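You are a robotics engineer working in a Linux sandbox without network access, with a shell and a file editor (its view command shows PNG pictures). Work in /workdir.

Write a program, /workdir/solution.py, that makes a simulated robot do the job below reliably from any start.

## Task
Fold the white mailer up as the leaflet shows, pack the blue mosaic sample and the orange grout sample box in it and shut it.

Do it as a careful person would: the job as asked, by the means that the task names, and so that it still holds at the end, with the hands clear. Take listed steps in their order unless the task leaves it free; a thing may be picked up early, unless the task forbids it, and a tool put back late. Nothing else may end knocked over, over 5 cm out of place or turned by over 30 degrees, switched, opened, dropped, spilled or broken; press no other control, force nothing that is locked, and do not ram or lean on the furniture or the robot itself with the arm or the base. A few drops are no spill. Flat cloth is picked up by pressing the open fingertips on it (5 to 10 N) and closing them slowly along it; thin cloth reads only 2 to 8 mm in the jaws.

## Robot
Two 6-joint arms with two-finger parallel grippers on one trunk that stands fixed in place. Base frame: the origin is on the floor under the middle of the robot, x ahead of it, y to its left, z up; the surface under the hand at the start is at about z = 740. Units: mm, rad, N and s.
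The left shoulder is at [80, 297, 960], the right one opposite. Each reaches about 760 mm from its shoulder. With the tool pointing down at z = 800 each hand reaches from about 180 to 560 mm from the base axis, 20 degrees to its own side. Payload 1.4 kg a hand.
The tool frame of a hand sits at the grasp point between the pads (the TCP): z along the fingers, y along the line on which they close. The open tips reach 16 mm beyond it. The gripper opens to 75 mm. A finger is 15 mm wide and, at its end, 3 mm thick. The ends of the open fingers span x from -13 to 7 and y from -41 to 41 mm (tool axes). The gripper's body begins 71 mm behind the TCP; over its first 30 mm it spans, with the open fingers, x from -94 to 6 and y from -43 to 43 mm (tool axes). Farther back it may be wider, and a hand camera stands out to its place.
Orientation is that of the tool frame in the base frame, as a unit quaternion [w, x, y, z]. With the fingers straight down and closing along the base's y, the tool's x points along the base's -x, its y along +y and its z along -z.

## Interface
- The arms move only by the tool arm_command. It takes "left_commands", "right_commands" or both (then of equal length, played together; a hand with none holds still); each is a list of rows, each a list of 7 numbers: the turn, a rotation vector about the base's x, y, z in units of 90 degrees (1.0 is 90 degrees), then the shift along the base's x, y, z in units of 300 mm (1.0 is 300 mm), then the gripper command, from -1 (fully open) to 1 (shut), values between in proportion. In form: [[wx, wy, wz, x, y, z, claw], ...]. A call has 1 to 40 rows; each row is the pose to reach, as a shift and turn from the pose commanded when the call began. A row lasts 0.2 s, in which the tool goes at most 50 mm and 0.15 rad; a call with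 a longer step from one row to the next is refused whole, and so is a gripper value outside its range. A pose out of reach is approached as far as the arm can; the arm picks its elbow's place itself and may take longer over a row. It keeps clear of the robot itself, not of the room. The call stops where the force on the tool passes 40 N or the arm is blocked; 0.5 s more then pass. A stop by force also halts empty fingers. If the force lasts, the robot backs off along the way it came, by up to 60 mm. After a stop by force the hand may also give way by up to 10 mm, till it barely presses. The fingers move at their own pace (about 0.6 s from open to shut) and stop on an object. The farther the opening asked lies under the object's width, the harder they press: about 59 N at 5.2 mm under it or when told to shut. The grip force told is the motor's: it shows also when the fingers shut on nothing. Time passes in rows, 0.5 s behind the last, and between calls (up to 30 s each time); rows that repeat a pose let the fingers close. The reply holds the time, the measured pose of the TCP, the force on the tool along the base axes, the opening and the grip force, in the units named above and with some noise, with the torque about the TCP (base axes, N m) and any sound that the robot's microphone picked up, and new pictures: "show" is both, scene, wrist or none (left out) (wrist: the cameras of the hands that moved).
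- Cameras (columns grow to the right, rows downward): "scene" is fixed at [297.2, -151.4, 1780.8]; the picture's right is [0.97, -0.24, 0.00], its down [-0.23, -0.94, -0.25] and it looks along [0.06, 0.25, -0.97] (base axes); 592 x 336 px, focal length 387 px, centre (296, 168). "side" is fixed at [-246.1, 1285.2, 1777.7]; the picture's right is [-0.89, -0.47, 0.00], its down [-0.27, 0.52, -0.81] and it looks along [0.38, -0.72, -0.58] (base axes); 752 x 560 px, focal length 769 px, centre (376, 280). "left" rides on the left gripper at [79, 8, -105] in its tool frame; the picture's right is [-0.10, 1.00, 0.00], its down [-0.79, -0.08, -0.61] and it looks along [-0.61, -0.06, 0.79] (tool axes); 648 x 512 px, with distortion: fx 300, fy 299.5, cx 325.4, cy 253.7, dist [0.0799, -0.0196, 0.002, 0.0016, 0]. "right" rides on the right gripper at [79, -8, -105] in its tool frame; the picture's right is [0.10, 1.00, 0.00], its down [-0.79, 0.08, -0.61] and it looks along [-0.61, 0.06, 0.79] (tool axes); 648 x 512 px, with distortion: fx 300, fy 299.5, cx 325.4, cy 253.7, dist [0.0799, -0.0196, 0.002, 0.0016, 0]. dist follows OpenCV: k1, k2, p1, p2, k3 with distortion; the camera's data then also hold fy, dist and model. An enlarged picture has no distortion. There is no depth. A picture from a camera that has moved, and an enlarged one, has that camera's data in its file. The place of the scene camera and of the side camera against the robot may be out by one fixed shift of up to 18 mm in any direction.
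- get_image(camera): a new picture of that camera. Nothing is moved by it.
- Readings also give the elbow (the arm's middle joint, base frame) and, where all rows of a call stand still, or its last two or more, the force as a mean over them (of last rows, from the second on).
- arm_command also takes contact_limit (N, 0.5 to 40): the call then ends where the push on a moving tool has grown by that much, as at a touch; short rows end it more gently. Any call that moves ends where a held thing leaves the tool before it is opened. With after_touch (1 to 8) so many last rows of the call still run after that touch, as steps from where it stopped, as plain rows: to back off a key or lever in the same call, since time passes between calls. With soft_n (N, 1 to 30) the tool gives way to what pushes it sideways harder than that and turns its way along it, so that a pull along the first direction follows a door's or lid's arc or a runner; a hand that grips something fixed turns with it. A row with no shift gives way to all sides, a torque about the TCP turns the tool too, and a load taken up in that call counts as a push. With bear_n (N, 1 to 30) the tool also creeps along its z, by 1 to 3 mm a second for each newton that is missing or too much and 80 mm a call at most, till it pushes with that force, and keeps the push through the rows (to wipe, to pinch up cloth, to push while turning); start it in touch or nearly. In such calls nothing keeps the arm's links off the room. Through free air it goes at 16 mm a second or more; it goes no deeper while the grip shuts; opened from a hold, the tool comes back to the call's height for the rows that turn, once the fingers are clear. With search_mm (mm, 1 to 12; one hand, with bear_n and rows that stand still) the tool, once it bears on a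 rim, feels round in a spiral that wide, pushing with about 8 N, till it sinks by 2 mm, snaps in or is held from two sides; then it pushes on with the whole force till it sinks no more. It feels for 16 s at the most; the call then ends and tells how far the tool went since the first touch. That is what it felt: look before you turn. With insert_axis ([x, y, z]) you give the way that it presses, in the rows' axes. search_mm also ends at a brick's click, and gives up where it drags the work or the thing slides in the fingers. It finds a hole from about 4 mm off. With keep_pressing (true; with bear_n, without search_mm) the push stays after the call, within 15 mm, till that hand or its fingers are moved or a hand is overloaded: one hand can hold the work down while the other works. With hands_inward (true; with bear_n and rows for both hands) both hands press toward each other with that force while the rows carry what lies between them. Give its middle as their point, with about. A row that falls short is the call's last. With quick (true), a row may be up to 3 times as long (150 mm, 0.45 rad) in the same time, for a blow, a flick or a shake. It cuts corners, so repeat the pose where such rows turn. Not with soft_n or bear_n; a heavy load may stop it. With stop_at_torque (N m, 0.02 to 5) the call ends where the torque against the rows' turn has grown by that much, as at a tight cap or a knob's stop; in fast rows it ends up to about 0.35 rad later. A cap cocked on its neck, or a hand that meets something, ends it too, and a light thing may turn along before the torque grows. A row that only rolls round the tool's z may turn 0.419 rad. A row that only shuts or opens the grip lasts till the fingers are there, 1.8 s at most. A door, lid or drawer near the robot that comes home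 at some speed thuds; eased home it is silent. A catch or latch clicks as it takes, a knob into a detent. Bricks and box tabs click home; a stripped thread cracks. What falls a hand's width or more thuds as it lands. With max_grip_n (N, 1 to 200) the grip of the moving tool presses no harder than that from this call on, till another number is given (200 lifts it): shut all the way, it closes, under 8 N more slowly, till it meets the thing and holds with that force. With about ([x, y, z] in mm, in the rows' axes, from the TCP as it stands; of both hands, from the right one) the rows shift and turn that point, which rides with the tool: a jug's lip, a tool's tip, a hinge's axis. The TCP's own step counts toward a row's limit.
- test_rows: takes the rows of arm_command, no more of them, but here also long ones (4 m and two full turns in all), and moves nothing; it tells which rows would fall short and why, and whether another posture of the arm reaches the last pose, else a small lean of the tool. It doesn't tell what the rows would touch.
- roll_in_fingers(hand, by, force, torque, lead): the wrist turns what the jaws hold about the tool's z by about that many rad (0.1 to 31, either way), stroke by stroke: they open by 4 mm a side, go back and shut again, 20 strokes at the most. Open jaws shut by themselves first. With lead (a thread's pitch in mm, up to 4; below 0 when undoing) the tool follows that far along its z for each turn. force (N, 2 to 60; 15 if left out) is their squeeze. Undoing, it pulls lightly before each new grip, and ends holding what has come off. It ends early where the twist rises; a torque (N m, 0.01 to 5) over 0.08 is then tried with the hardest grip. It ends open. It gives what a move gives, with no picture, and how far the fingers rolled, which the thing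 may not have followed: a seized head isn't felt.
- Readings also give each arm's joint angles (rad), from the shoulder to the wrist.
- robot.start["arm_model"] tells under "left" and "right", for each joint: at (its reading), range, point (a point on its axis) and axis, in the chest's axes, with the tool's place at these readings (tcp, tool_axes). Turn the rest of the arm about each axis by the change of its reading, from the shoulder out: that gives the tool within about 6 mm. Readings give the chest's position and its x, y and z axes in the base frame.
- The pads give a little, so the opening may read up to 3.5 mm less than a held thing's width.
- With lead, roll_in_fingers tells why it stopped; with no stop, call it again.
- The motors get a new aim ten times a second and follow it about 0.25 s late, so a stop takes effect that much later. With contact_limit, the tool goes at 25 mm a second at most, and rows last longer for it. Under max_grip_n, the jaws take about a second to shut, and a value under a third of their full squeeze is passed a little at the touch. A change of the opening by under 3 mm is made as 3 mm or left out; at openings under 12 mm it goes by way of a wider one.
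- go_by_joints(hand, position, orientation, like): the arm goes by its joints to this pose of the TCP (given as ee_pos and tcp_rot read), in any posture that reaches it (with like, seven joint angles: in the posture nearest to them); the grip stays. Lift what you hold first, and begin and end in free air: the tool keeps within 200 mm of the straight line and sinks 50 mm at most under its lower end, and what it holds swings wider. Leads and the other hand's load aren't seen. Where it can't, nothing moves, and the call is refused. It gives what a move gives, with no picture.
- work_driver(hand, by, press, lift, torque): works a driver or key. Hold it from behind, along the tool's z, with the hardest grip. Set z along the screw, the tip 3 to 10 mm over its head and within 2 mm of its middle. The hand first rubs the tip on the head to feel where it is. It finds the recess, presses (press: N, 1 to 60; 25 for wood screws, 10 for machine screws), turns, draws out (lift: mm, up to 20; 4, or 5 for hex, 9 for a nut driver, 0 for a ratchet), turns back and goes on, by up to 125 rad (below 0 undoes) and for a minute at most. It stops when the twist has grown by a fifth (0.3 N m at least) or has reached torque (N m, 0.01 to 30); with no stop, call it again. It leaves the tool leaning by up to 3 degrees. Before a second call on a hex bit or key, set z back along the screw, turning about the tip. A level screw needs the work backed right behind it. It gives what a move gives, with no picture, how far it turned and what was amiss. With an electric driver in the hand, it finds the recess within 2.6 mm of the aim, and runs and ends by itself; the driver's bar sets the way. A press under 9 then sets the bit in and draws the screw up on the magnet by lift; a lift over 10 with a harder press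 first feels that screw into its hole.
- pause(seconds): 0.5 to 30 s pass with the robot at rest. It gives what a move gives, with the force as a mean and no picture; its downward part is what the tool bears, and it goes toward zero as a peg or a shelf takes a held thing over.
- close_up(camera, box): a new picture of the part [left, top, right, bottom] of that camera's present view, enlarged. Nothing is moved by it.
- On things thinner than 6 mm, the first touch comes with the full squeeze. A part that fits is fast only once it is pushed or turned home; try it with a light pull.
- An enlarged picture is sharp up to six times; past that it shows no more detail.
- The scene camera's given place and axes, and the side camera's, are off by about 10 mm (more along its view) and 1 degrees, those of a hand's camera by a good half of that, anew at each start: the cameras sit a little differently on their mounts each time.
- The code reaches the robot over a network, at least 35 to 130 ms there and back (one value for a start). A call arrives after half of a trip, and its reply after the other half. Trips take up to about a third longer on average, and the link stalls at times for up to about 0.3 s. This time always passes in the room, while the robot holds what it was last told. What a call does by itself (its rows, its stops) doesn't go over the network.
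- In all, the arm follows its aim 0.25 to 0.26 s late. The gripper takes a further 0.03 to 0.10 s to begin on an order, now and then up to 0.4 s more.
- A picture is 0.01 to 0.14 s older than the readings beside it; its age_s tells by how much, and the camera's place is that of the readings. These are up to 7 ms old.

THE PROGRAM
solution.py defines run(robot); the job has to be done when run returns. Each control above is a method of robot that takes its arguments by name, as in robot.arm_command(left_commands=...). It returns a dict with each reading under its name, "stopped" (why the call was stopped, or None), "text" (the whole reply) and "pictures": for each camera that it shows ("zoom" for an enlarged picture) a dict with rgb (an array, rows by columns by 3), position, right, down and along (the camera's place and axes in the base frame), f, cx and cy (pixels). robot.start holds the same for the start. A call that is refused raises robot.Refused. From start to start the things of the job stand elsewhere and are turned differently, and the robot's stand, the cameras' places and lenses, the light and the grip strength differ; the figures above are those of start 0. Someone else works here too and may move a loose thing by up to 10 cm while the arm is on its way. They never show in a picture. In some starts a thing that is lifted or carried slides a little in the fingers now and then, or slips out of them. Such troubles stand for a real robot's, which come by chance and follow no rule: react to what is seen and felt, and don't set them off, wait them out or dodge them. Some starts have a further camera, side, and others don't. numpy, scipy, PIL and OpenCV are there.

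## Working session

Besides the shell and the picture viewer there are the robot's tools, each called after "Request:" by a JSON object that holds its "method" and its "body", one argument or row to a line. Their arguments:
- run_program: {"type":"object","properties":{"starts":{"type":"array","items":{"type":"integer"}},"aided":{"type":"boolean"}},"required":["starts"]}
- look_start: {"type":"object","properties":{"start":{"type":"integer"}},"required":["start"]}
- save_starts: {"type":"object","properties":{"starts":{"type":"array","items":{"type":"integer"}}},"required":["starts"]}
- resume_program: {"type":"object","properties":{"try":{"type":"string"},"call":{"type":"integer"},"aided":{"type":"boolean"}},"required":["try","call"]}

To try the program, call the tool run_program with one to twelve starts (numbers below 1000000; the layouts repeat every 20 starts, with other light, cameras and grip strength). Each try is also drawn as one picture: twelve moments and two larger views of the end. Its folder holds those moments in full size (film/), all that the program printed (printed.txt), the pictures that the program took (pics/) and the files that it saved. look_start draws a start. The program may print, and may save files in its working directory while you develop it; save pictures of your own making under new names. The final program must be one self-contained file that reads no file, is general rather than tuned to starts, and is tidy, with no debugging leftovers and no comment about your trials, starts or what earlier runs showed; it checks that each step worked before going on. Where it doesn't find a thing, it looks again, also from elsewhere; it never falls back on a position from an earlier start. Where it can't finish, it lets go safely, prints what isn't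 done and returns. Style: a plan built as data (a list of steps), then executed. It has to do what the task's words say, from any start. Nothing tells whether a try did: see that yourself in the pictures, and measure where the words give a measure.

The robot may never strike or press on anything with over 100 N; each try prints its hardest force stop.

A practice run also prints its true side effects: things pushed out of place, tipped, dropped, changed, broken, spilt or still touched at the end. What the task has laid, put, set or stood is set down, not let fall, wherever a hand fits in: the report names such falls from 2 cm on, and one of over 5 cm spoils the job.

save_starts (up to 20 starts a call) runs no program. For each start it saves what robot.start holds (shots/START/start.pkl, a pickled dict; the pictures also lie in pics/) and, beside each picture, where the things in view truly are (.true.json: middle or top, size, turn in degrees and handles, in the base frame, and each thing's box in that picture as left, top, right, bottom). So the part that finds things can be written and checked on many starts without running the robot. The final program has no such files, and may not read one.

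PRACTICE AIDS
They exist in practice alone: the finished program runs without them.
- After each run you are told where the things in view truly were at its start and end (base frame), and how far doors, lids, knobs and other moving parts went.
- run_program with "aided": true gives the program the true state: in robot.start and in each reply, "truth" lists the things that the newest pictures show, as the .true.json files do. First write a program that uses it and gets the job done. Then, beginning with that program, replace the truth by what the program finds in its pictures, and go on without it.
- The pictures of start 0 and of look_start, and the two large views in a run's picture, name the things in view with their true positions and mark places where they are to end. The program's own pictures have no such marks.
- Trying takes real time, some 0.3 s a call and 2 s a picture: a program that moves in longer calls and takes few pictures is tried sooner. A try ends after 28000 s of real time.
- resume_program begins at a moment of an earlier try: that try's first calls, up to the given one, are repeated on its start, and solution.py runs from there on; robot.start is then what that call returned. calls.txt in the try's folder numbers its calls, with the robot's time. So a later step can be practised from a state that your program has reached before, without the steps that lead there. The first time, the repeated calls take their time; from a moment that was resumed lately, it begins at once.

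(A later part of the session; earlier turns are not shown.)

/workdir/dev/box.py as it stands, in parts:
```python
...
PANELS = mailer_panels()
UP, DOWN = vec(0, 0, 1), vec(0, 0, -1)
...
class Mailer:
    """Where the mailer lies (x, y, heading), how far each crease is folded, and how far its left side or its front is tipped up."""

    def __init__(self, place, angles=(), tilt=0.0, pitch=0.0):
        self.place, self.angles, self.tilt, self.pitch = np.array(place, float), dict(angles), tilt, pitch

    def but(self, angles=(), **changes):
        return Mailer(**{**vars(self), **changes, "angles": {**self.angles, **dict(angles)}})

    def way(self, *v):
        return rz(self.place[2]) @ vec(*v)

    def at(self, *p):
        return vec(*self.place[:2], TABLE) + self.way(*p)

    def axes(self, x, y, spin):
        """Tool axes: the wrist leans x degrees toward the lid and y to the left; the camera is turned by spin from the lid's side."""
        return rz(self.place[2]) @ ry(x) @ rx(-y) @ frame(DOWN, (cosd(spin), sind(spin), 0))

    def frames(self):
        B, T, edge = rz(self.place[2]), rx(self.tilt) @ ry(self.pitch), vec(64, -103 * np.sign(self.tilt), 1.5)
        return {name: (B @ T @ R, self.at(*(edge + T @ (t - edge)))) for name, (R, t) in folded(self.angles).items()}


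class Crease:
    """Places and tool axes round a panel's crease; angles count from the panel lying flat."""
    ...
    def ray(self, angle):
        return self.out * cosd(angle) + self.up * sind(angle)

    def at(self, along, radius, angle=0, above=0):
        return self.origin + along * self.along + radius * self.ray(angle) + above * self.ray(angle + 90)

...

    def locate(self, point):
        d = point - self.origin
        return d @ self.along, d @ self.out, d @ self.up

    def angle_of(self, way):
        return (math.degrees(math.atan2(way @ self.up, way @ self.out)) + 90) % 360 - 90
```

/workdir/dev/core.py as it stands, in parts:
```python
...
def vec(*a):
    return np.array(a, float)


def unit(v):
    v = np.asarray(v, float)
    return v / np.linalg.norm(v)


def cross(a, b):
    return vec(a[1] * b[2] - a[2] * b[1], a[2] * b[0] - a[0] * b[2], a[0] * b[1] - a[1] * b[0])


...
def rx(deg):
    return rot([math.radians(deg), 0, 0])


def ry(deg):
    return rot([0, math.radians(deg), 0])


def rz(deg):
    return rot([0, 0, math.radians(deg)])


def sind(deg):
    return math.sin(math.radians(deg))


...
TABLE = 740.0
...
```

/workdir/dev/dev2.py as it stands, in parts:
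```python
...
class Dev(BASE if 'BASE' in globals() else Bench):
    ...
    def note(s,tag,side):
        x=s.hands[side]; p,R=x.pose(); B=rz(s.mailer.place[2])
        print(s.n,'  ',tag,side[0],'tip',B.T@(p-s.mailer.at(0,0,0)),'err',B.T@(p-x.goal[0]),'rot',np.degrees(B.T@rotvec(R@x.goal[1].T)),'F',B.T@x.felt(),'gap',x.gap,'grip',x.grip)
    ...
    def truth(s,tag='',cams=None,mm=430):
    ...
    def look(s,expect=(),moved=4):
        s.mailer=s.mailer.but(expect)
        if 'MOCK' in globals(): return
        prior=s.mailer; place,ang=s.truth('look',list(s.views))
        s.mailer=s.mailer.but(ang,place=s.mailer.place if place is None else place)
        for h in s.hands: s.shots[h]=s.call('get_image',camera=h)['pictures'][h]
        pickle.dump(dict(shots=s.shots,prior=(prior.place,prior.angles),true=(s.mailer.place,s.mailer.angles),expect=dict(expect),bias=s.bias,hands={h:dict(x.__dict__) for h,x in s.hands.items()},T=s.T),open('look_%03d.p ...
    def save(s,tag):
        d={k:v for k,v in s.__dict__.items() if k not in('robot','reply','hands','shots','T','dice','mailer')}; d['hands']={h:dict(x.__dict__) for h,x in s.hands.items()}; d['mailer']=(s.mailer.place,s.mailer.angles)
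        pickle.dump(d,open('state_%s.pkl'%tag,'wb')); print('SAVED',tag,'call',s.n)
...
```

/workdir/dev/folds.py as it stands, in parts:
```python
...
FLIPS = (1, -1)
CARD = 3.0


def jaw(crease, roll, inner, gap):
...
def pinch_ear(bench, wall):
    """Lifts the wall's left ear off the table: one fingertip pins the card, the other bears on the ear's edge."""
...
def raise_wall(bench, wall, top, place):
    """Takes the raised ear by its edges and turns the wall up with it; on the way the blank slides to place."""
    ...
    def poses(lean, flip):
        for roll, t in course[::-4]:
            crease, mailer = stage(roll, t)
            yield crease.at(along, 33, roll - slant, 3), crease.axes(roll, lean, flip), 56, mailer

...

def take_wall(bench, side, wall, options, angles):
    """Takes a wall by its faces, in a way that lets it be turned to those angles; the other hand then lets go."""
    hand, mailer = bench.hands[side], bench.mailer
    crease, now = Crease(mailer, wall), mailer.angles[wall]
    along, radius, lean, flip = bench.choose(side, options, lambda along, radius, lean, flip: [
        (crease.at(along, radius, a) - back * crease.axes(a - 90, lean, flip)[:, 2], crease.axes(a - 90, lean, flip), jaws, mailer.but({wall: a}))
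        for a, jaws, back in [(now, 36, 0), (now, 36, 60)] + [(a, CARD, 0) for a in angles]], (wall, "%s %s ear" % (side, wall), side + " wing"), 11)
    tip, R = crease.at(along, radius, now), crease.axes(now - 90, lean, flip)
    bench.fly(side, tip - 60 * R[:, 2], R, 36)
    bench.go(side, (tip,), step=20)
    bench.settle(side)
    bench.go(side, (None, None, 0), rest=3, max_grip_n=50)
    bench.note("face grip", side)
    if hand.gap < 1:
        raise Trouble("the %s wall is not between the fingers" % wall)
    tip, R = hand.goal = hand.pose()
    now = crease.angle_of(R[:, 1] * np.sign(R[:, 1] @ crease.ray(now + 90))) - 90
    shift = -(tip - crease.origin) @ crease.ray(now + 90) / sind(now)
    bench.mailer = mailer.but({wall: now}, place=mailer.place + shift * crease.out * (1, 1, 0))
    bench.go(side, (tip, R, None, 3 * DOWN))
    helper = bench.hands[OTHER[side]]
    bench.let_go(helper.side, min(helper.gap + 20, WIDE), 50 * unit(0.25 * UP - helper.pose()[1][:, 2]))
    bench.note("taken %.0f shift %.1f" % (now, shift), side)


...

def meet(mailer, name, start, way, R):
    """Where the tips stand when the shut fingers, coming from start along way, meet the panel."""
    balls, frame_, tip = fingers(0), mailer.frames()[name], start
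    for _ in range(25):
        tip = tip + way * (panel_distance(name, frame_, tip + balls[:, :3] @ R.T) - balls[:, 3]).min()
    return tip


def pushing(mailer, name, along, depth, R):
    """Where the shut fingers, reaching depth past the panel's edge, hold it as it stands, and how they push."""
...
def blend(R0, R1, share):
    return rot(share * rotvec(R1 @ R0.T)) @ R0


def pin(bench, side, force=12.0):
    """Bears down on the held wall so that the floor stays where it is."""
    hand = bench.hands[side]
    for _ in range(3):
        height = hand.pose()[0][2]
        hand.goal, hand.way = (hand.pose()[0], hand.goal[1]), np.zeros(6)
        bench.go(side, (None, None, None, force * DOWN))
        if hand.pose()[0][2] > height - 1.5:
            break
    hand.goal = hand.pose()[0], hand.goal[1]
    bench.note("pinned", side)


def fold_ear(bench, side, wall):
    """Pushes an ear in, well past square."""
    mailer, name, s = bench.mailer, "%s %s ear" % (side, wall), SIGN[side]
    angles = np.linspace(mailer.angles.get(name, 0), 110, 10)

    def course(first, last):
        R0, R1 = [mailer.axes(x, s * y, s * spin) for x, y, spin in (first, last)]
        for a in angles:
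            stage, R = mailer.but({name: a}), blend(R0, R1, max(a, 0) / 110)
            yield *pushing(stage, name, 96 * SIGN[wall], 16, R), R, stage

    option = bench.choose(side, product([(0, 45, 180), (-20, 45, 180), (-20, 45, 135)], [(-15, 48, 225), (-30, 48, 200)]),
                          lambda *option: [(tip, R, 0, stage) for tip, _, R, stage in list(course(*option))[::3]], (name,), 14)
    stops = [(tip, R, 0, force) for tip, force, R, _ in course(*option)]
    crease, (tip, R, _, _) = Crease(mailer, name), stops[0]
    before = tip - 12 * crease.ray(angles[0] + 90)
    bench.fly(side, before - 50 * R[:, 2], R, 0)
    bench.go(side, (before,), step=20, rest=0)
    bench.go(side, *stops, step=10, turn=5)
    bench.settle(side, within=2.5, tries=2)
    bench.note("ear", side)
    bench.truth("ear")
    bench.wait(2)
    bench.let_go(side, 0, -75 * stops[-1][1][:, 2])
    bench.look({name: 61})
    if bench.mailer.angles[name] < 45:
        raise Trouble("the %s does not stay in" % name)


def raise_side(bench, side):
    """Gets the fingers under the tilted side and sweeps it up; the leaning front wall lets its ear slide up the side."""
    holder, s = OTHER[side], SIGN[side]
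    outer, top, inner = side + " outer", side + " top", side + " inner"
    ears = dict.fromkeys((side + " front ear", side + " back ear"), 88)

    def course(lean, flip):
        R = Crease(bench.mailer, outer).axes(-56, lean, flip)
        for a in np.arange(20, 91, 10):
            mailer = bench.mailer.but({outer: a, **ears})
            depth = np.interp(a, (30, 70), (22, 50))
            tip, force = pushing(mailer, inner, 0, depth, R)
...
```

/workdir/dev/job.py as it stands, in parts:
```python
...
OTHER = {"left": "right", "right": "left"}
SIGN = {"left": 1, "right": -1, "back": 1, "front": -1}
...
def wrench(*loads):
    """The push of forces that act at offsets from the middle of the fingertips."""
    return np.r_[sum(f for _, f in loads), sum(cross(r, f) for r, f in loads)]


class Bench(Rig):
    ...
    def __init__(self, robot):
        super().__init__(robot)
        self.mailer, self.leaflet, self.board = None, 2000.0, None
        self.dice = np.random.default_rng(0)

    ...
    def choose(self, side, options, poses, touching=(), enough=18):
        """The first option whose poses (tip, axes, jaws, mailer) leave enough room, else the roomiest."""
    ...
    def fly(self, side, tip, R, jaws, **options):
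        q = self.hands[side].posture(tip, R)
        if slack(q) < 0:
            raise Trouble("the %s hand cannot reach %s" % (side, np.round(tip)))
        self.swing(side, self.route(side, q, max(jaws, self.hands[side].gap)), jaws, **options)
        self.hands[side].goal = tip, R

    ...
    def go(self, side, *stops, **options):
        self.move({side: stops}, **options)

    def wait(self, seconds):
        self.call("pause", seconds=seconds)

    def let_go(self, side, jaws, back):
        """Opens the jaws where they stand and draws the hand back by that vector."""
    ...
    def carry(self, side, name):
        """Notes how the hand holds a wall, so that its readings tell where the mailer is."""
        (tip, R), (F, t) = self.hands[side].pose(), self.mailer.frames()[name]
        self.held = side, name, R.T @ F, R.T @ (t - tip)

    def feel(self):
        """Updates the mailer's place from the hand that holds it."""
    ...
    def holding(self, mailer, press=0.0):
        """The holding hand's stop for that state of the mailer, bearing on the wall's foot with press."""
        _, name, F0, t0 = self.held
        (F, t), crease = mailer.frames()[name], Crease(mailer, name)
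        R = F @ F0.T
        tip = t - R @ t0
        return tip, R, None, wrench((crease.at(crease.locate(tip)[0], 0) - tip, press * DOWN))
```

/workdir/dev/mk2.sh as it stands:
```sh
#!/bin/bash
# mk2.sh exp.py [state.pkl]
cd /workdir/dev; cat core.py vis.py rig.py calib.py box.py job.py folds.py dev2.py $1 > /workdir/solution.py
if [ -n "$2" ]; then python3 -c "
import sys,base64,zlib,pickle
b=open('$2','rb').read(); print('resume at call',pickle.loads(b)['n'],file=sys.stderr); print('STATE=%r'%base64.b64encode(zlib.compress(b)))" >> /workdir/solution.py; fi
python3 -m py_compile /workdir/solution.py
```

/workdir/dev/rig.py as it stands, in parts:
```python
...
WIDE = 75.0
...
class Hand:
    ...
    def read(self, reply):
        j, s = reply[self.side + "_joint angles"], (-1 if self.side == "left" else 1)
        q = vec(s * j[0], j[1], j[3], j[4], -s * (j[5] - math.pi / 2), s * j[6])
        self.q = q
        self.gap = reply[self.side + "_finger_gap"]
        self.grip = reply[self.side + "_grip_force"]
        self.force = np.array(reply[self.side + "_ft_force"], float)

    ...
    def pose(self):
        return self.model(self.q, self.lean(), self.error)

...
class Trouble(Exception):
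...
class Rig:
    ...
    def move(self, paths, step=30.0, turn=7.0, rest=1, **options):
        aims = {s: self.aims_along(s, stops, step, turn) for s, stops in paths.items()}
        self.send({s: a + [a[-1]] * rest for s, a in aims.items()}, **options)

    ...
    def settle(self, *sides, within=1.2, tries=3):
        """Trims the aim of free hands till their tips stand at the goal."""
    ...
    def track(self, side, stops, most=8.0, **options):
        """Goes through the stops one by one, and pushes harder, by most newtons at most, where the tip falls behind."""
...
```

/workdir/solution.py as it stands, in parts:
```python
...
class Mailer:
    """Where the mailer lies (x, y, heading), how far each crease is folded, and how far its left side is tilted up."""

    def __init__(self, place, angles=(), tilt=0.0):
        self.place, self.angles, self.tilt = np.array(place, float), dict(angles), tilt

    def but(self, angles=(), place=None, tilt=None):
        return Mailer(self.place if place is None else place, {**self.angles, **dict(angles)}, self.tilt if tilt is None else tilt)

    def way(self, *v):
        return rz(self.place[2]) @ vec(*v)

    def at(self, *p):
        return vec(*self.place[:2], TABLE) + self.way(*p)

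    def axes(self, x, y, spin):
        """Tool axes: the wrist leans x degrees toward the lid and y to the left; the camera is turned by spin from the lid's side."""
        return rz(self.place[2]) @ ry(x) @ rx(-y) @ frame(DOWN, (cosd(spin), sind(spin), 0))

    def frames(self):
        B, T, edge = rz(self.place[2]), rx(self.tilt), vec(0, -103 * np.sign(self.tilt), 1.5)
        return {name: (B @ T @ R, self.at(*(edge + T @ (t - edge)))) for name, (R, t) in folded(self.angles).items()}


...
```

View /tmp/m.png

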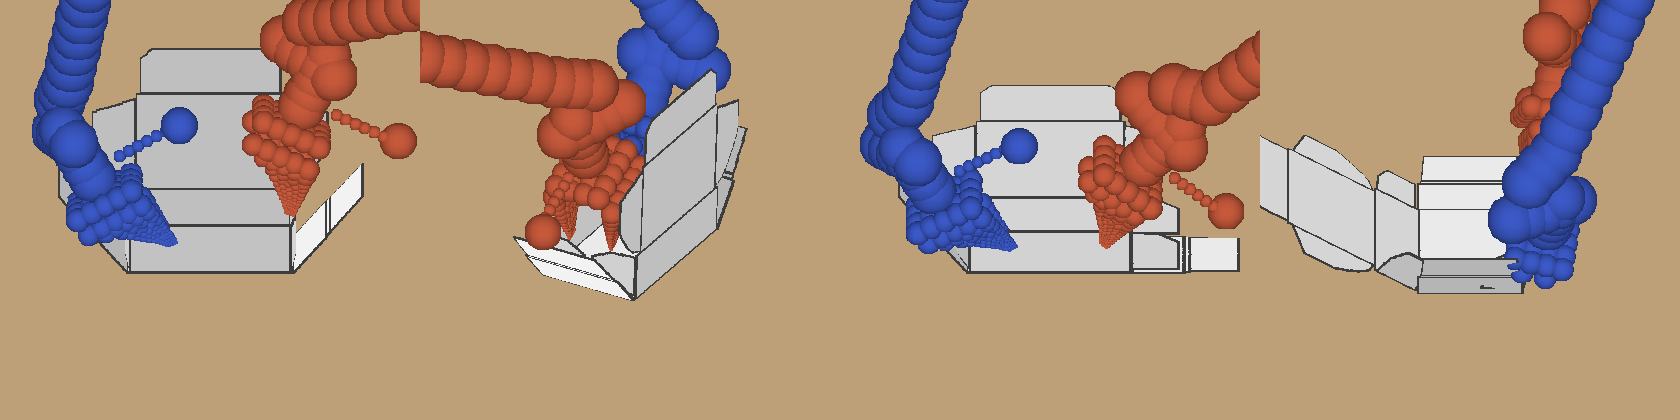

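```bash
cd /workdir/dev; cp folds.py old/folds5.py; python3 - <<'E'
s=open('folds.py').read()
a=s.index('def take_wall'); b=s.index('def meet(')
s=s[:a]+'''def take_wall(bench, side):
    """Takes the front wall by its faces; the other hand then lets go."""
    hand, mailer, s = bench.hands[side], bench.mailer, SIGN[side]
    crease, now = Crease(mailer, "front"), mailer.angles["front"]
    options = product((66, 72, 60), (15, 20, 10), (-1,)) if side == "left" else product((-68, -62), (-40, -30, -50), FLIPS)
    along, lean, flip = bench.choose(side, options, lambda along, lean, flip: [
        (crease.at(along, 36, a) - back * crease.axes(a - 90, lean, flip)[:, 2], crease.axes(a - 90, lean, flip), jaws, mailer.but({"front": a}))
        for a, jaws, back in [(now, 28, 0), (now, 28, 50), (90, CARD, 0)]], ("front",), 11)
    tip, R = crease.at(along, 36, now), crease.axes(now - 90, lean, flip)
    bench.fly(side, tip - 50 * R[:, 2], R, 28)
    bench.go(side, (tip,), step=20)
    bench.settle(side)
    bench.go(side, (None, None, 0), rest=3, max_grip_n=50)
    bench.note("face grip", side)
    if hand.gap < 1:
        raise Trouble("the front wall is not between the fingers")
    tip, R = hand.goal = hand.pose()
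    now = crease.angle_of(R[:, 1] * np.sign(R[:, 1] @ crease.ray(now + 90))) - 90
    shift = -(tip - crease.origin) @ crease.ray(now + 90) / sind(now)
    bench.mailer = mailer.but({"front": now}, place=mailer.place + shift * crease.out * (1, 1, 0))
    bench.carry(side, "front")
    bench.go(side, bench.holding(bench.mailer, 3))
    helper = bench.hands[OTHER[side]]
    bench.let_go(helper.side, min(helper.gap + 20, WIDE), 50 * unit(0.25 * UP - helper.pose()[1][:, 2]))
    bench.note("taken %.0f shift %.1f" % (now, shift), side)


def turn_wall(bench, angle, place=None):
    """Turns the held wall while the floor slides to place, and then bears down on it so that the floor stays there."""
    side, start = bench.held[0], bench.feel()
    hand, place, first = bench.hands[side], start.place if place is None else place, start.angles["front"]
    stages = [start.but({"front": first + t * (angle - first)}, place=start.place + t * (place - start.place)) for t in np.linspace(0, 1, 9)]
    bench.go(side, *[bench.holding(stage, 3) for stage in stages], step=12, turn=4)
    bench.settle(side, within=2)
    for _ in range(3):
        height = hand.pose()[0][2]
        hand.goal, hand.way = (hand.pose()[0], hand.goal[1]), np.zeros(6)
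        bench.go(side, (None, None, None, bench.holding(stages[-1], PIN)[3]))
        if hand.pose()[0][2] > height - 1.5:
            break
    hand.goal = hand.pose()[0], hand.goal[1]
    bench.feel()
    bench.carry(side, "front")
    bench.note("pinned", side)


'''+s[b:]
a=s.index('def pin(')
s=s[:a]+'''def fold_ear(bench, side, wall):
    """Pushes an ear in, well past square."""
    mailer, name, s = bench.feel(), "%s %s ear" % (side, wall), SIGN[side]
    angles, low = np.linspace(mailer.angles.get(name, 0), 110, 10), mailer.angles[wall] < 55
    crease = Crease(mailer, name)

    def course(first, last):
        R0, R1 = [mailer.axes(x, s * y, s * spin) for x, y, spin in (first, last)]
        for a in angles:
            stage, R = mailer.but({name: a}), blend(R0, R1, max(a, 0) / 110)
            yield *pushing(stage, name, (104 if low else 96) * SIGN[wall], np.interp(a, (0, 30), (11 if low else 16, 16)), R), R, stage

    firsts = [(0, 56, 180), (-15, 56, 180), (0, 56, 135)] if low else [(0, 45, 180), (-20, 45, 180), (-20, 45, 135)]
    lasts = [(-15, 48, 225), (-30, 48, 200)] + [(0, 56, 180), (-15, 56, 180), (0, 56, 225)] * low
    option = bench.choose(side, product(firsts, lasts),
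                          lambda *option: [(tip, R, 0, stage) for tip, _, R, stage in list(course(*option))[::3]], (name,), 14)
    stops = [(tip, R, 0, force) for tip, force, R, _ in course(*option)]
    tip, R, _, _ = stops[0]
    before = tip + 8 * crease.out - 10 * crease.ray(angles[0] + 90)
    before[2] = max(before[2], TABLE + 6)
    bench.fly(side, before - 50 * R[:, 2], R, 0)
    bench.go(side, (before,), step=20, rest=0)
    bench.go(side, *stops, step=10, turn=5)
    bench.settle(side, within=2.5, tries=2)
    bench.note("ear", side)
    bench.truth("ear")
    bench.wait(2)
    bench.let_go(side, 0, -75 * stops[-1][1][:, 2])
    bench.look({name: 61})
    if bench.mailer.angles[name] < 45:
        raise Trouble("the %s does not stay in" % name)


def raise_side(bench, side):
    """Gets the fingers under the tilted side and sweeps it up; the leaning front wall lets its ear slide up the side."""
    holder, s = OTHER[side], SIGN[side]
    outer, top, inner = side + " outer", side + " top", side + " inner"
    ears = dict.fromkeys((side + " front ear", side + " back ear"), 88)

    def course(lean, flip):
        R = Crease(bench.mailer, outer).axes(-56, lean, flip)
        for a in np.arange(20, 91, 10):
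            mailer = bench.mailer.but({outer: a, **ears})
            depth = np.interp(a, (30, 70), (22, 50))
            tip, force = pushing(mailer, inner, 0, depth, R)
            yield tip, R, unit(force) * np.interp(a, (10, 40, 60, 90), (130, 260, 200, 170)) / (131 - depth), mailer

    flat = bench.feel().but({"front": 70})
    bench.go(holder, bench.holding(bench.mailer), bench.holding(flat.but(tilt=8 * s)), step=5, turn=2)
    bench.settle(holder)
    crease = Crease(bench.feel(), outer)
    option = bench.choose(side, product((-25, -32, -15, 0), FLIPS), lambda *option: [(tip, R, 0, m) for tip, R, _, m in list(course(*option))[::2]]
                          + [(crease.at(0, 155, 0, 35), crease.axes(-56, *option), 0, bench.mailer)], (outer, top, inner), 12)
    bench.mailer = bench.mailer.but(tilt=8 * s)
    bench.fly(side, crease.at(0, 155, 0, 35), crease.axes(-56, *option), 0)
    bench.go(side, (crease.at(0, 145, 0, 9),), (crease.at(0, 112, 0, 9),), step=12, rest=0)
    flat = bench.mailer = bench.mailer.but(tilt=0)
    bench.move({holder: [bench.holding(flat), bench.holding(flat, PIN)], side: [(None, None, None, UP)]}, step=5, turn=2)
    bench.feel()
    bench.track(side, [(tip, R, 0, force) for tip, R, force, _ in course(*option)], 4, step=12)
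    bench.truth("outer", ["scene"])
    bench.wait(2)
    bench.let_go(side, 0, bench.mailer.way(0, 90 * s, 45))
    bench.look({outer: 50})
    if bench.mailer.angles[outer] < 35:
        raise Trouble("the %s side does not stay up" % side)


UPRIGHT = 87.5


def hold_ears(bench):
    """Raises the back wall by its right ear and ends with a fingertip on each right ear, which keeps both walls upright."""
    side, name, gap = "right", "right back ear", 56
    start = bench.feel()
    first = start.angles["back"]

    def course(x, y):
        for a in np.linspace(first, UPRIGHT, 9):
            mailer = start.but({"back": a, name: np.interp(a, (55, 85), (start.angles[name], 86))})
            (F, t), R = mailer.frames()[name], start.axes(x * np.interp(a, (30, 80), (0, 1)), -y, -90)
            tip = meet(mailer, name, F @ vec(143, -133, 1.5) + t, -F[:, 0], R)
            yield tip, R, 0, 4.5 * Crease(mailer, "back").ray(a + 165), mailer

    def both(x, y):
        tip, R, _, _, mailer = list(course(x, y))[-1]
        return tip - start.way(start.locate(tip)[0], 0, 0), R, gap, 9 * DOWN, mailer

    option = bench.choose(side, product((0,), (15, 20, 25, 30)), lambda *option: [
        (tip, R, jaws, mailer) for tip, R, jaws, _, mailer in list(course(*option))[::4] + [both(*option)]], (name, "right front ear"), 12)
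    stops = [stop[:4] for stop in course(*option)]
    tip, R = stops[0][:2]
    behind = tip + 12 * Crease(start, "back").ray(first)
    bench.fly(side, behind + 50 * unit(Crease(start, "back").ray(first + 45) - R[:, 2]), R, 0)
    bench.go(side, (behind,), step=20)
    bench.settle(side)
    bench.truth("behind")
    for stop in stops:
        bench.track(side, [stop], 4, step=12)
        bench.truth("", ["scene"])
    bench.truth("up")
    end = both(*option)
    bench.go(side, *[(stops[-1][0] + t * (end[0] - stops[-1][0]), end[1], t * gap, 5 * DOWN) for t in np.linspace(0.25, 1, 7)])
    bench.note("spread", side)
    bench.truth("spread")
    bench.mailer = end[4]
    bench.go(side, end[:4])
    bench.let_go("left", 22, 50 * unit(0.25 * UP - bench.hands["left"].pose()[1][:, 2]))
    bench.held = None
    bench.note("holds", side)
    bench.look()
'''
s=s.replace("CARD = 3.0\n","CARD = 3.0\nPIN = 12.0\n")
open('folds.py','w').write(s)
s=open('box.py').read()
s=s.replace('''    def axes(self, x, y, spin):''','''    def locate(self, point):
        return (point - self.at(0, 0, 0)) @ rz(self.place[2])

    def axes(self, x, y, spin):''')
s=s.replace('''and how far its left side or its front is tipped up."""

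    def __init__(self, place, angles=(), tilt=0.0, pitch=0.0):
        self.place, self.angles, self.tilt, self.pitch = np.array(place, float), dict(angles), tilt, pitch''','''and how far its left side is tilted up."""

    def __init__(self, place, angles=(), tilt=0.0):
        self.place, self.angles, self.tilt = np.array(place, float), dict(angles), tilt''').replace("rx(self.tilt) @ ry(self.pitch), vec(64,","rx(self.tilt), vec(0,")
open('box.py','w').write(s)
s=open('job.py').read()
s=s.replace("self.mailer, self.leaflet, self.board = None, 2000.0, None","self.mailer, self.held, self.leaflet, self.board = None, None, 2000.0, None")
s=s.replace('''        return tip, R, None, wrench((crease.at(crease.locate(tip)[0], 0) - tip, press * DOWN))''','''        spring = cross(crease.out, UP) * crease.torque * 0.8 * (name == "front")
        return tip, R, None, wrench((crease.at(0.7 * crease.locate(tip)[0], 0) - tip, press * DOWN)) + np.r_[0, 0, 0, spring]''')
open('job.py','w').write(s)
s=open('dev2.py').read()
s=s.replace("        for h in s.hands: s.shots[h]=","        if getattr(s,'held',None): s.carry(*s.held[:2])\n        for h in s.hands: s.shots[h]=")
open('dev2.py','w').write(s)
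E
cat > x1.py <<'E'
def exp(g):
    pinch_ear(g,'back'); raise_wall(g,'back',68,vec(min(380,g.mailer.place[0]+90),220,5)); g.let_go('left',75,50*unit(0.25*UP-g.hands['left'].pose()[1][:,2])); g.look({'back':32}); g.save('a')
    pinch_ear(g,'front'); raise_wall(g,'front',42,vec(400,235,10)); g.save('b')
    take_wall(g,'right'); turn_wall(g,90,vec(380,235,0)); g.look(); g.save('c')
    fold_ear(g,'left','front'); fold_ear(g,'left','back'); g.save('d')
    raise_side(g,'left'); g.save('e')
    take_wall(g,'left'); turn_wall(g,90,vec(370,270,0)); g.look(); g.save('f')
    fold_ear(g,'right','front'); fold_ear(g,'right','back'); g.save('g')
    raise_side(g,'right'); g.save('h')
    turn_wall(g,91,vec(360,190,0)); g.look(); g.save('i')
    hold_ears(g); g.save('j')
E
grep -n "raise_wall" old/*.py | tail -3 | cut -c1-260; ./mk2.sh x1.py; time python3 dry2.py 3 1 4 7 10 12
```

```text
old/folds5.py:50:def raise_wall(bench, wall, top, place):
3 0s 34 ['solution.Trouble: the left hand has no room to work (left inner)']
1 0s 39 ['solution.Trouble: the left hand has no room to work (left inner)']
4 0s 39 ['solution.Trouble: the left hand has no room to work (left inner)']
7 0s 40 ['solution.Trouble: the left hand has no room to work (left inner)']
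10 0s 23 ['solution.Trouble: the left hand has no room to work (left inner)']
12 0s 33 ['solution.Trouble: the left hand has no room to work (left inner)']
real	0m0.925s
user	0m1.075s
sys	0m0.032s
```

```bash
cd /workdir/dev; sed -i "s/'back',68/'back',59/; s/'back':32/'back':27/" x1.py; ./mk2.sh x1.py; time python3 dry2.py 3 1 4 7 10 12; python3 dry2.py -v 3 | grep choose
```

```text
3 2s 34 18 27 20 4:rightfr 27 9 ['!! call 32 platform 13 hands 99', 'solution.Trouble: the left hand cannot reach [474. 437. 781.]']
1 2s 39 16 15 20 4:rightfr 27 9 ['!! call 32 platform 13 hands 99', 'solution.Trouble: the left hand cannot reach [474. 437. 781.]']
4 2s 39 10 13 20 4:rightfr 27 9 ['!! call 32 platform 13 hands 99', 'solution.Trouble: the left hand cannot reach [474. 437. 781.]']
7 2s 40 6:leftinn 13 8 4:rightfr 27 9 ['!! call 27 platform 9 hands 99', '!! call 28 platform 8 hands 99', '!! call 29 platform 7 hands 99', '!! call 30 platform 8 hands 99', '!! call 32 platform 13 hands 99', 'solution.Trouble: the left hand cannot reach [474. 437. 781.]']
10 2s 23 18 27 20 4:rightfr 27 9 ['solution.Trouble: the left hand cannot reach [474. 437. 781.]']
12 2s 33 18 27 20 4:rightfr 27 9 ['!! call 32 platform 13 hands 99', 'solution.Trouble: the left hand cannot reach [474. 437. 781.]']
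   choose left 34 ('reach', (0, 1))
   choose left 18 ('table', (20, 1))
   choose left 27 ('trunk', (10, 1))
   choose left 20 ('reach', (0, 1))
   choose right 4 ('right front ear', (-68, -40, 1))
   choose left 27 ('left inner', ((0, 45, 180), (-15, 48, 225)))
   choose left 9 ('reach', ((-15, 56, 180), (-30, 48, 200)))
real	0m12.617s
user	0m12.763s
sys	0m0.044s
```

```bash
cd /workdir/dev; python3 - <<'E'
s=open('folds.py').read()
s=s.replace('''(90, CARD, 0)]], ("front",), 11)''','''(90, CARD, 0)]], ("front", "right front ear"), 11)''')
a=s.index("    firsts = [(0, 56"); b=s.index("    bench.fly(side, before - 50")
s=s[:a]+'''    def poses(*option):
        for k, (tip, _, R, stage) in enumerate(course(*option)):
            if k == 0:
                yield tip + 8 * crease.out - 50 * R[:, 2], R, 0, stage
            yield tip, R, 0, stage

    firsts = [(-15, 56, 180), (-30, 56, 180), (0, 56, 180), (-15, 56, 135)] if low else [(0, 45, 180), (-20, 45, 180), (-20, 45, 135)]
    option = bench.choose(side, product(firsts, [(-15, 48, 225), (-30, 48, 200)] + [(-15, 48, 180)] * low), poses, (name,), 14)
    stops = [(tip, R, 0, force) for tip, force, R, _ in course(*option)]
    tip, R, _, _ = stops[0]
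    before = tip + 8 * crease.out - 10 * crease.ray(angles[0] + 90)
    before[2] = max(before[2], TABLE + 6)
'''+s[b:]
open('folds.py','w').write(s)
E
sed -i 's/vec(380,235,0)/vec(395,230,0)/' x1.py; ./mk2.sh x1.py; time python3 dry2.py 3 7; python3 dry2.py -v 3 | grep choose
```

```text
3 3s 34 18 27 20 14 19 1:reach ['solution.Trouble: the left hand cannot reach [483. 431. 779.]']
7 3s 40 6:leftinn 13 8 14 19 1:reach ['!! call 27 platform 9 hands 99', '!! call 28 platform 8 hands 99', '!! call 29 platform 7 hands 99', '!! call 30 platform 8 hands 99', 'solution.Trouble: the left hand cannot reach [483. 431. 779.]']
   choose left 34 ('reach', (0, 1))
   choose left 18 ('table', (20, 1))
   choose left 27 ('trunk', (10, 1))
   choose left 20 ('reach', (0, 1))
   choose right 14 ('trunk', (-68, -50, 1))
   choose left 19 ('reach', ((0, 45, 180), (-15, 48, 225)))
   choose left 1 ('reach', ((-30, 56, 180), (-30, 48, 200)))
real	0m5.666s
user	0m5.822s
sys	0m0.040s
```

```bash
cd /workdir/dev; for p in 395,205,0 395,215,12 400,225,20; do sed -i -E "s/turn_wall\(g,90,vec\([0-9,]+\)\); g.look\(\); g.save\('c'\)/turn_wall(g,90,vec($p)); g.look(); g.save('c')/" x1.py; ./mk2.sh x1.py; python3 dry2.py 3; done;  python3 dry2.py -v 3 | grep choose
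```

```text
3 3s 34 18 27 20 14 27 16 ["KeyError: 'left inner'"]
3 3s 34 18 27 20 14 2:trunk 27 ['!! call 41 platform 7 hands 99', '!! call 45 platform 2 hands 99', '!! call 46 platform 11 hands 99', "KeyError: 'left inner'"]
3 2s 34 18 27 20 14 ['solution.Trouble: the left hand has no room to work (trunk)']
   choose left 34 ('reach', (0, 1))
   choose left 18 ('table', (20, 1))
   choose left 27 ('trunk', (10, 1))
   choose left 20 ('reach', (0, 1))
   choose right 14 ('trunk', (-68, -50, 1))
    option = bench.choose(side, product(firsts, [(-15, 48, 225), (-30, 48, 200)] + [(-15, 48, 180)] * low), poses, (name,), 14)
  File "/workdir/solution.py", line 1106, in choose
    o=Bench.choose(s,side,*a,**k); print('   choose',side,'%.0f'%s.chosen[0],s.chosen[1:]); return o
  File "/workdir/solution.py", line 716, in choose
```

```bash
cd /workdir/dev; python3 - <<'E'
s=open('box.py').read()
s=s.replace("np.array(place, float), dict(angles), tilt","np.array(place, float), {**dict.fromkeys(PANELS, 0.0), **dict(angles)}, tilt")
open('box.py','w').write(s)
s=open('folds.py').read()
s=s.replace("mailer.angles.get(name, 0)","mailer.angles[name]")
open('folds.py','w').write(s)
E
sed -i -E "s/turn_wall\(g,90,vec\([0-9,]+\)\); g.look\(\); g.save\('c'\)/turn_wall(g,90,vec(395,205,0)); g.look(); g.save('c')/" x1.py; ./mk2.sh x1.py; python3 dry2.py 3;  python3 dry2.py -v 3 | grep "choose\|!!"
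```

```text
3 5s 34 18 27 20 14 27 16 31 19 17 22 30 ['solution.Trouble: the right hand has no room to work (right wing)']
   choose left 34 ('reach', (0, 1))
   choose left 18 ('table', (20, 1))
   choose left 27 ('trunk', (10, 1))
   choose left 20 ('reach', (0, 1))
   choose right 14 ('trunk', (-68, -50, 1))
   choose left 27 ('left inner', ((0, 45, 180), (-15, 48, 225)))
   choose left 16 ('reach', ((-30, 56, 180), (-15, 48, 225)))
   choose left 31 ('reach', (-25, 1))
   choose left 19 ('left inner', (66, 15, -1))
   choose right 17 ('trunk', ((-20, 45, 135), (-15, 48, 225)))
   choose right 22 ('table', ((-15, 56, 180), (-15, 48, 225)))
   choose right 30 ('samples', (-25, -1))
  File "/workdir/solution.py", line 1106, in choose
    o=Bench.choose(s,side,*a,**k); print('   choose',side,'%.0f'%s.chosen[0],s.chosen[1:]); return o
  File "/workdir/solution.py", line 716, in choose
```

```bash
cd /workdir/dev; python3 - <<'E'
s=open('folds.py').read()
a=s.index("    def course(x, y):\n        for a in np.linspace(first, UPRIGHT")
s=s[:a]+'''    def course(y):
        for a in np.linspace(first, UPRIGHT, 9):
            mailer = start.but({"back": a, name: np.interp(a, (55, 85), (start.angles[name], 86))})
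            (F, t), R = mailer.frames()[name], start.axes(np.interp(a, (35, 85), (0, -18)), -y, -90)
            tip = meet(mailer, name, F @ vec(143, -133, 1.5) + t, -F[:, 0], R)
            yield tip, R, 0, 4.5 * Crease(mailer, "back").ray(a + 165), mailer
        x, *rest = start.locate(tip)
        for t in np.linspace(0.25, 1, 7):
            R = start.axes(-18 * (1 - t) ** 1.5, -y, -90)
            yield start.at(x + t * (gap / 2 - x), *rest) - R[:, 1] * np.sign(R[:, 1] @ start.way(1, 0, 0)) * t * gap / 2, R, t * gap, 5 * DOWN, mailer

    option = bench.choose(side, product((15, 20, 25, 30)), lambda y: [(tip, R, jaws, mailer) for tip, R, jaws, _, mailer in list(course(y))[::3]],
                          (name, "right front ear"), 8)
    stops = list(course(*option))
    tip, R = stops[0][:2]
    behind = tip + 12 * Crease(start, "back").ray(first)
    bench.fly(side, behind + 50 * unit(Crease(start, "back").ray(first + 45) - R[:, 2]), R, 0)
    bench.go(side, (behind,), step=20)
    bench.settle(side)
    bench.truth("behind")
    for stop in stops[:9]:
        bench.track(side, [stop[:4]], 4, step=12)
        bench.truth("", ["scene"])
    bench.truth("up")
    bench.go(side, *[stop[:4] for stop in stops[9:]])
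    bench.note("spread", side)
    bench.truth("spread")
    bench.mailer = stops[-1][4]
    bench.go(side, (None, None, None, 9 * DOWN))
    bench.let_go("left", 22, 50 * unit(0.25 * UP - bench.hands["left"].pose()[1][:, 2]))
    bench.held = None
    bench.note("holds", side)
    bench.look()
'''
open('folds.py','w').write(s)
E
./mk2.sh x1.py; python3 dry2.py 3;  python3 dry2.py -v 3 | grep "choose\|!!" | tail -2; cat ../runs/042_start3/out.txt | head -20 | cut -c1-170
```

```text
3 5s 34 18 27 20 14 27 16 31 19 17 22 30 13 ['solution.Trouble: the right hand cannot reach [484.  63. 849.]']
   choose right 30 ('samples', (-25, -1))
   choose right 13 ('flap', (25,))
right 0.66 [  0.  -10.1   1.8 -41.3 -71.1  47.7] [-7.1 -0.3  1.6] [416.4 136.1  -2.2]
left 0.76 [ 27.2  -2.9   5.5  12.9 -13.7 -20.8] [ 1.1 -4.3 12.2] [397.5 150.4   0. ]
20 t=0 look box [397.5 150.4   0. ] off (array([ 0.,  0., -0.]), 741.0, 0) 
SAVED cal call 22
   choose left 32 ('table', (0, 1))
38    squeeze l tip [ 91.8 129.2   2.6] err [-0.6 -2.1 -0.8] rot [-0.   0.  -0.1] F [  0.2  -2.3 -22. ] gap 62.2 grip 15.0
39    rolled l tip [ 91.8 122.9  23.2] err [-0.  -1.   1.9] rot [0.1 0.1 0. ] F [  1.   -5.1 -17.5] gap 60.3 grip 3.5
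44 t=0 look box [397.5 151.4   0.2] off (array([0. , 1. , 0.2]), 742.0, 0) LBE=17
SAVED a call 46
   choose left 18 ('floor', (0, 1))
62    edge grip l tip [ 96.9 126.    3.1] err [ 0.4 -1.  -0.4] rot [-0.3 -0.1  0.1] F [-0.4 -0.1 -2.5] gap 55.0 grip 46.5
63    raised l tip [ 77.4 172.8  28.9] err [-2.9 -7.5 -1.7] rot [-1.4  0.  -1.1] F [-1.5  0.9 -3.6] gap 55.0 grip 46.1
68 t=0 look box [396.5 196.4  -0.2] off (array([-1. , -8.6, -0.2]), 742.0, 0) B=23 LBE=16
SAVED b call 70
   choose left 25 ('trunk', (0, 1))
85    squeeze l tip [-91.1 129.1   2.6] err [-0.3  0.1 -0. ] rot [0.1 0.1 0.2] F [  0.7  -2.4 -19.7] gap 61.0 grip 8.8
86    rolled l tip [-91.1 123.5  22. ] err [ 0.  -0.4  1. ] rot [-0.1  0.4  0.3] F [  1.4  -5.4 -16.5] gap 59.4 grip 0.0
91 t=0 look box [396.5 196.4  -0.2] off (array([0., 0., 0.]), 742.0, 0) B=23 LBE=16 LFE=17
SAVED c call 93
   choose left 27 ('reach', (0, 1))
```

```bash
cd /workdir/dev; python3 - <<'E'
s=open('folds.py').read()
a=s.index("    option = bench.choose(side, product((15, 20, 25, 30))"); b=s.index("    bench.go(side, (behind,), step=20)")
s=s[:a]+'''    def poses(y):
        stops = [(tip, R, jaws, mailer) for tip, R, jaws, _, mailer in course(y)]
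        tip, R = stops[0][:2]
        return [(tip + 12 * Crease(start, "back").ray(first) + 30 * UP, R, 0, start)] + stops[::3]

    option = bench.choose(side, product((15, 20, 25, 30)), poses, (name, "right front ear"), 12)
    stops, (above, R, _, _) = list(course(*option)), poses(*option)[0]
    behind = above - 30 * UP
    bench.fly(side, above, R, 0)
'''+s[b:]
open('folds.py','w').write(s)
E
sed -i 's/vec(360,190,0)/vec(355,170,0)/' x1.py; ./mk2.sh x1.py; python3 dry2.py -v 3 | grep "choose\|!!\|Tr" | tail -2; grep -B6 -A3 "SAVED b" ../runs/043_start3/out.txt | cut -c1-170
```

```text
   choose right 30 ('samples', (-25, -1))
   choose right 13 ('flap', (25,))
   choose left 21 ('table', (-10, -1))
57    edge grip l tip [ 96.9 128.1   4.9] err [ 0.4  1.1 -0.2] rot [ 0.1  0.2 -0.1] F [-0.2  0.4 -3.5] gap 55.0 grip 46.3
62    raised l tip [123.5 247.6  29.9] err [-0.7 -0.3 -1.6] rot [ 0.2  0.5 -0.2] F [-1.8  0.5  1.5] gap 54.9 grip 46.2
64 t=0 look box [421.5 291.4 -12.5] off (array([ 1.5,  1.4, -1.5]), 742.0, 0) B=58 LBE=18
SAVED b call 66
   choose right 11 ('table', (-145, 48, -56, -1))
72    face grip r tip [  84.  -144.9   42.2] err [-5.3  0.1 -0.1] rot [0.1 0.9 0.6] F [ 0.1  0.1 -0.9] gap 1.8 grip 54.0
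74    taken 57 shift -4.9 r tip [  89.8 -145.1   41.4] err [0. 0. 0.] rot [0. 0. 0.] F [ 0.   0.1 -0.6] gap 1.8 grip 54.3
```

```bash
cd /workdir/dev; ./mk2.sh x1.py ../runs/042_start3/state_cal.pkl
```

```text
resume at call 22
```

Request:
{"method": "resume_program", "body": {
  "try": "042_start3",
  "call": 22,
  "aided": true
}}

```text
start 3: the program ran to its end; ended at 373 s after 268 calls; force stops 0; side effects: sample mailer right back ear is still touched; picture: runs/050_start3/film.png
truly, at the start (base frame, mm): white mailer middle [397.0, 145.0, 741.0], turned -91.0 degrees; blue mosaic sample middle [439.0, -185.0, 760.0], turned -83.0 degrees; white mailer inside top [401.0, 145.0, 743.0], turned -91.0 degrees; orange grout sample box middle [528.0, -176.0, 761.0], turned -88.0 degrees; white mailer front wall middle [302.0, 147.0, 741.0], turned to 0.0 degrees (shut 90.0, open 0.0); white mailer left front ear middle [305.0, 275.0, 741.0], turned to -0.0 degrees (shut 90.0, open 0.0); white mailer left outer wall middle [400.0, 280.0, 741.0], turned to 0.0 degrees (shut 90.0, open 0.0); white mailer left wall top middle [400.0, 314.0, 741.0], turned to 0.0 degrees (shut 90.0, open 0.0); white mailer back wall middle [493.0, 143.0, 741.0], turned to -0.0 degrees (shut 90.0, open 0.0); white mailer left back ear middle [494.0, 271.0, 741.0], turned to 0.0 degrees (shut 90.0, open 0.0); white mailer right front ear middle [300.0, 18.0, 741.0], turned to -0.0 degrees (shut 90.0, open 0.0); white mailer left inner wall middle [401.0, 349.0, 741.0], turned to 0.0 degrees (shut 90.0, open 0.0); white mailer right outer wall middle [394.0, 10.0, 741.0], turned to 0.0 degrees (shut 90.0, open 0.0); blue work shorts middle [514.0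, -368.0, 772.0], its own corners (two of the hem, then the upper outer ends) [[554.0, -320.0, 741.0], [444.0, -340.0, 741.0], [427.0, -317.0, 766.0], [557.0, -277.0, 745.0]], the middle of its top edge [429.0, -360.0, 785.0], 20% lying open; white mailer right wall top middle [393.0, -25.0, 741.0], turned to 0.0 degrees (shut 90.0, open 0.0); white mailer right back ear middle [489.0, 14.0, 741.0], turned to 0.0 degrees (shut 90.0, open 0.0)
truly, at the end (base frame, mm): white mailer middle [365.0, 172.0, 741.0], turned -99.0 degrees; blue mosaic sample middle [439.0, -185.0, 760.0], turned -83.0 degrees; white mailer inside top [369.0, 172.0, 743.0], turned -99.0 degrees; orange grout sample box middle [528.0, -176.0, 761.0], turned -88.0 degrees; white mailer right back ear middle [388.0, 62.0, 775.0], turned to 79.2 degrees (shut 90.0, open 0.0); white mailer right outer wall middle [344.0, 40.0, 749.0], turned to 13.0 degrees (shut 90.0, open 0.0); white mailer right wall top middle [339.0, 6.0, 757.0], turned to 1.1 degrees (shut 90.0, open 0.0); white mailer right lid wing middle [427.0, 45.0, 867.0], turned to -0.0 degrees (shut 90.0, open 0.0); white mailer left front ear middle [321.0, 295.0, 780.0], turned to 59.1 degrees (shut 90.0, open 0.0); white mailer right front ear middle [286.0, 70.0, 781.0], turned to 61.6 degrees (shut 90.0, open 0.0); white mailer right inner wall middle [333.0, -27.0, 766.0], turned to 1.2 degrees (shut 90.0, open 0.0); white mailer front wall middle [283.0, 185.0, 766.0], turned to 53.1 degrees (shut 90.0, open 0.0); white mailer back wall middle [432.0, 161.0, 773.0], turned to 82.4 degrees (shut 90.0, open 0.0); white mailer left outer wall middle [386.0, 305.0, 749.0], turned to 13.4 degrees (shut 90.0, open 0.0); white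 mailer lid middle [444.0, 160.0, 866.0], turned to 0.1 degrees (shut 90.0, open 0.0); white mailer left back ear middle [425.0, 278.0, 775.0], turned to 60.8 degrees (shut 90.0, open 0.0)
truly, parts that move: white mailer front wall turns from 90 (shut) to 0 (open) degrees: 0 at the start, 0 to 91.5 on the way, 53.1 at the end; white mailer left front ear turns from 90 (shut) to 0 (open) degrees: -0 at the start, -0 to 110.7 on the way, 59.1 at the end; white mailer left outer wall turns from 90 (shut) to 0 (open) degrees: 0 at the start, 0 to 88.1 on the way, 13.4 at the end; white mailer left wall top turns from 90 (shut) to 0 (open) degrees: 0 at the start, 0 to 9.9 on the way, 1.1 at the end; white mailer back wall turns from 90 (shut) to 0 (open) degrees: -0 at the start, -0.2 to 82.4 on the way, 82.4 at the end; white mailer left back ear turns from 90 (shut) to 0 (open) degrees: 0 at the start, 0 to 110.2 on the way, 60.8 at the end; white mailer right front ear turns from 90 (shut) to 0 (open) degrees: -0 at the start, -0 to 111.8 on the way, 61.6 at the end; white mailer left inner wall turns from 90 (shut) to 0 (open) degrees: 0 at the start, 0 to 9 on the way, 1.2 at the end
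```

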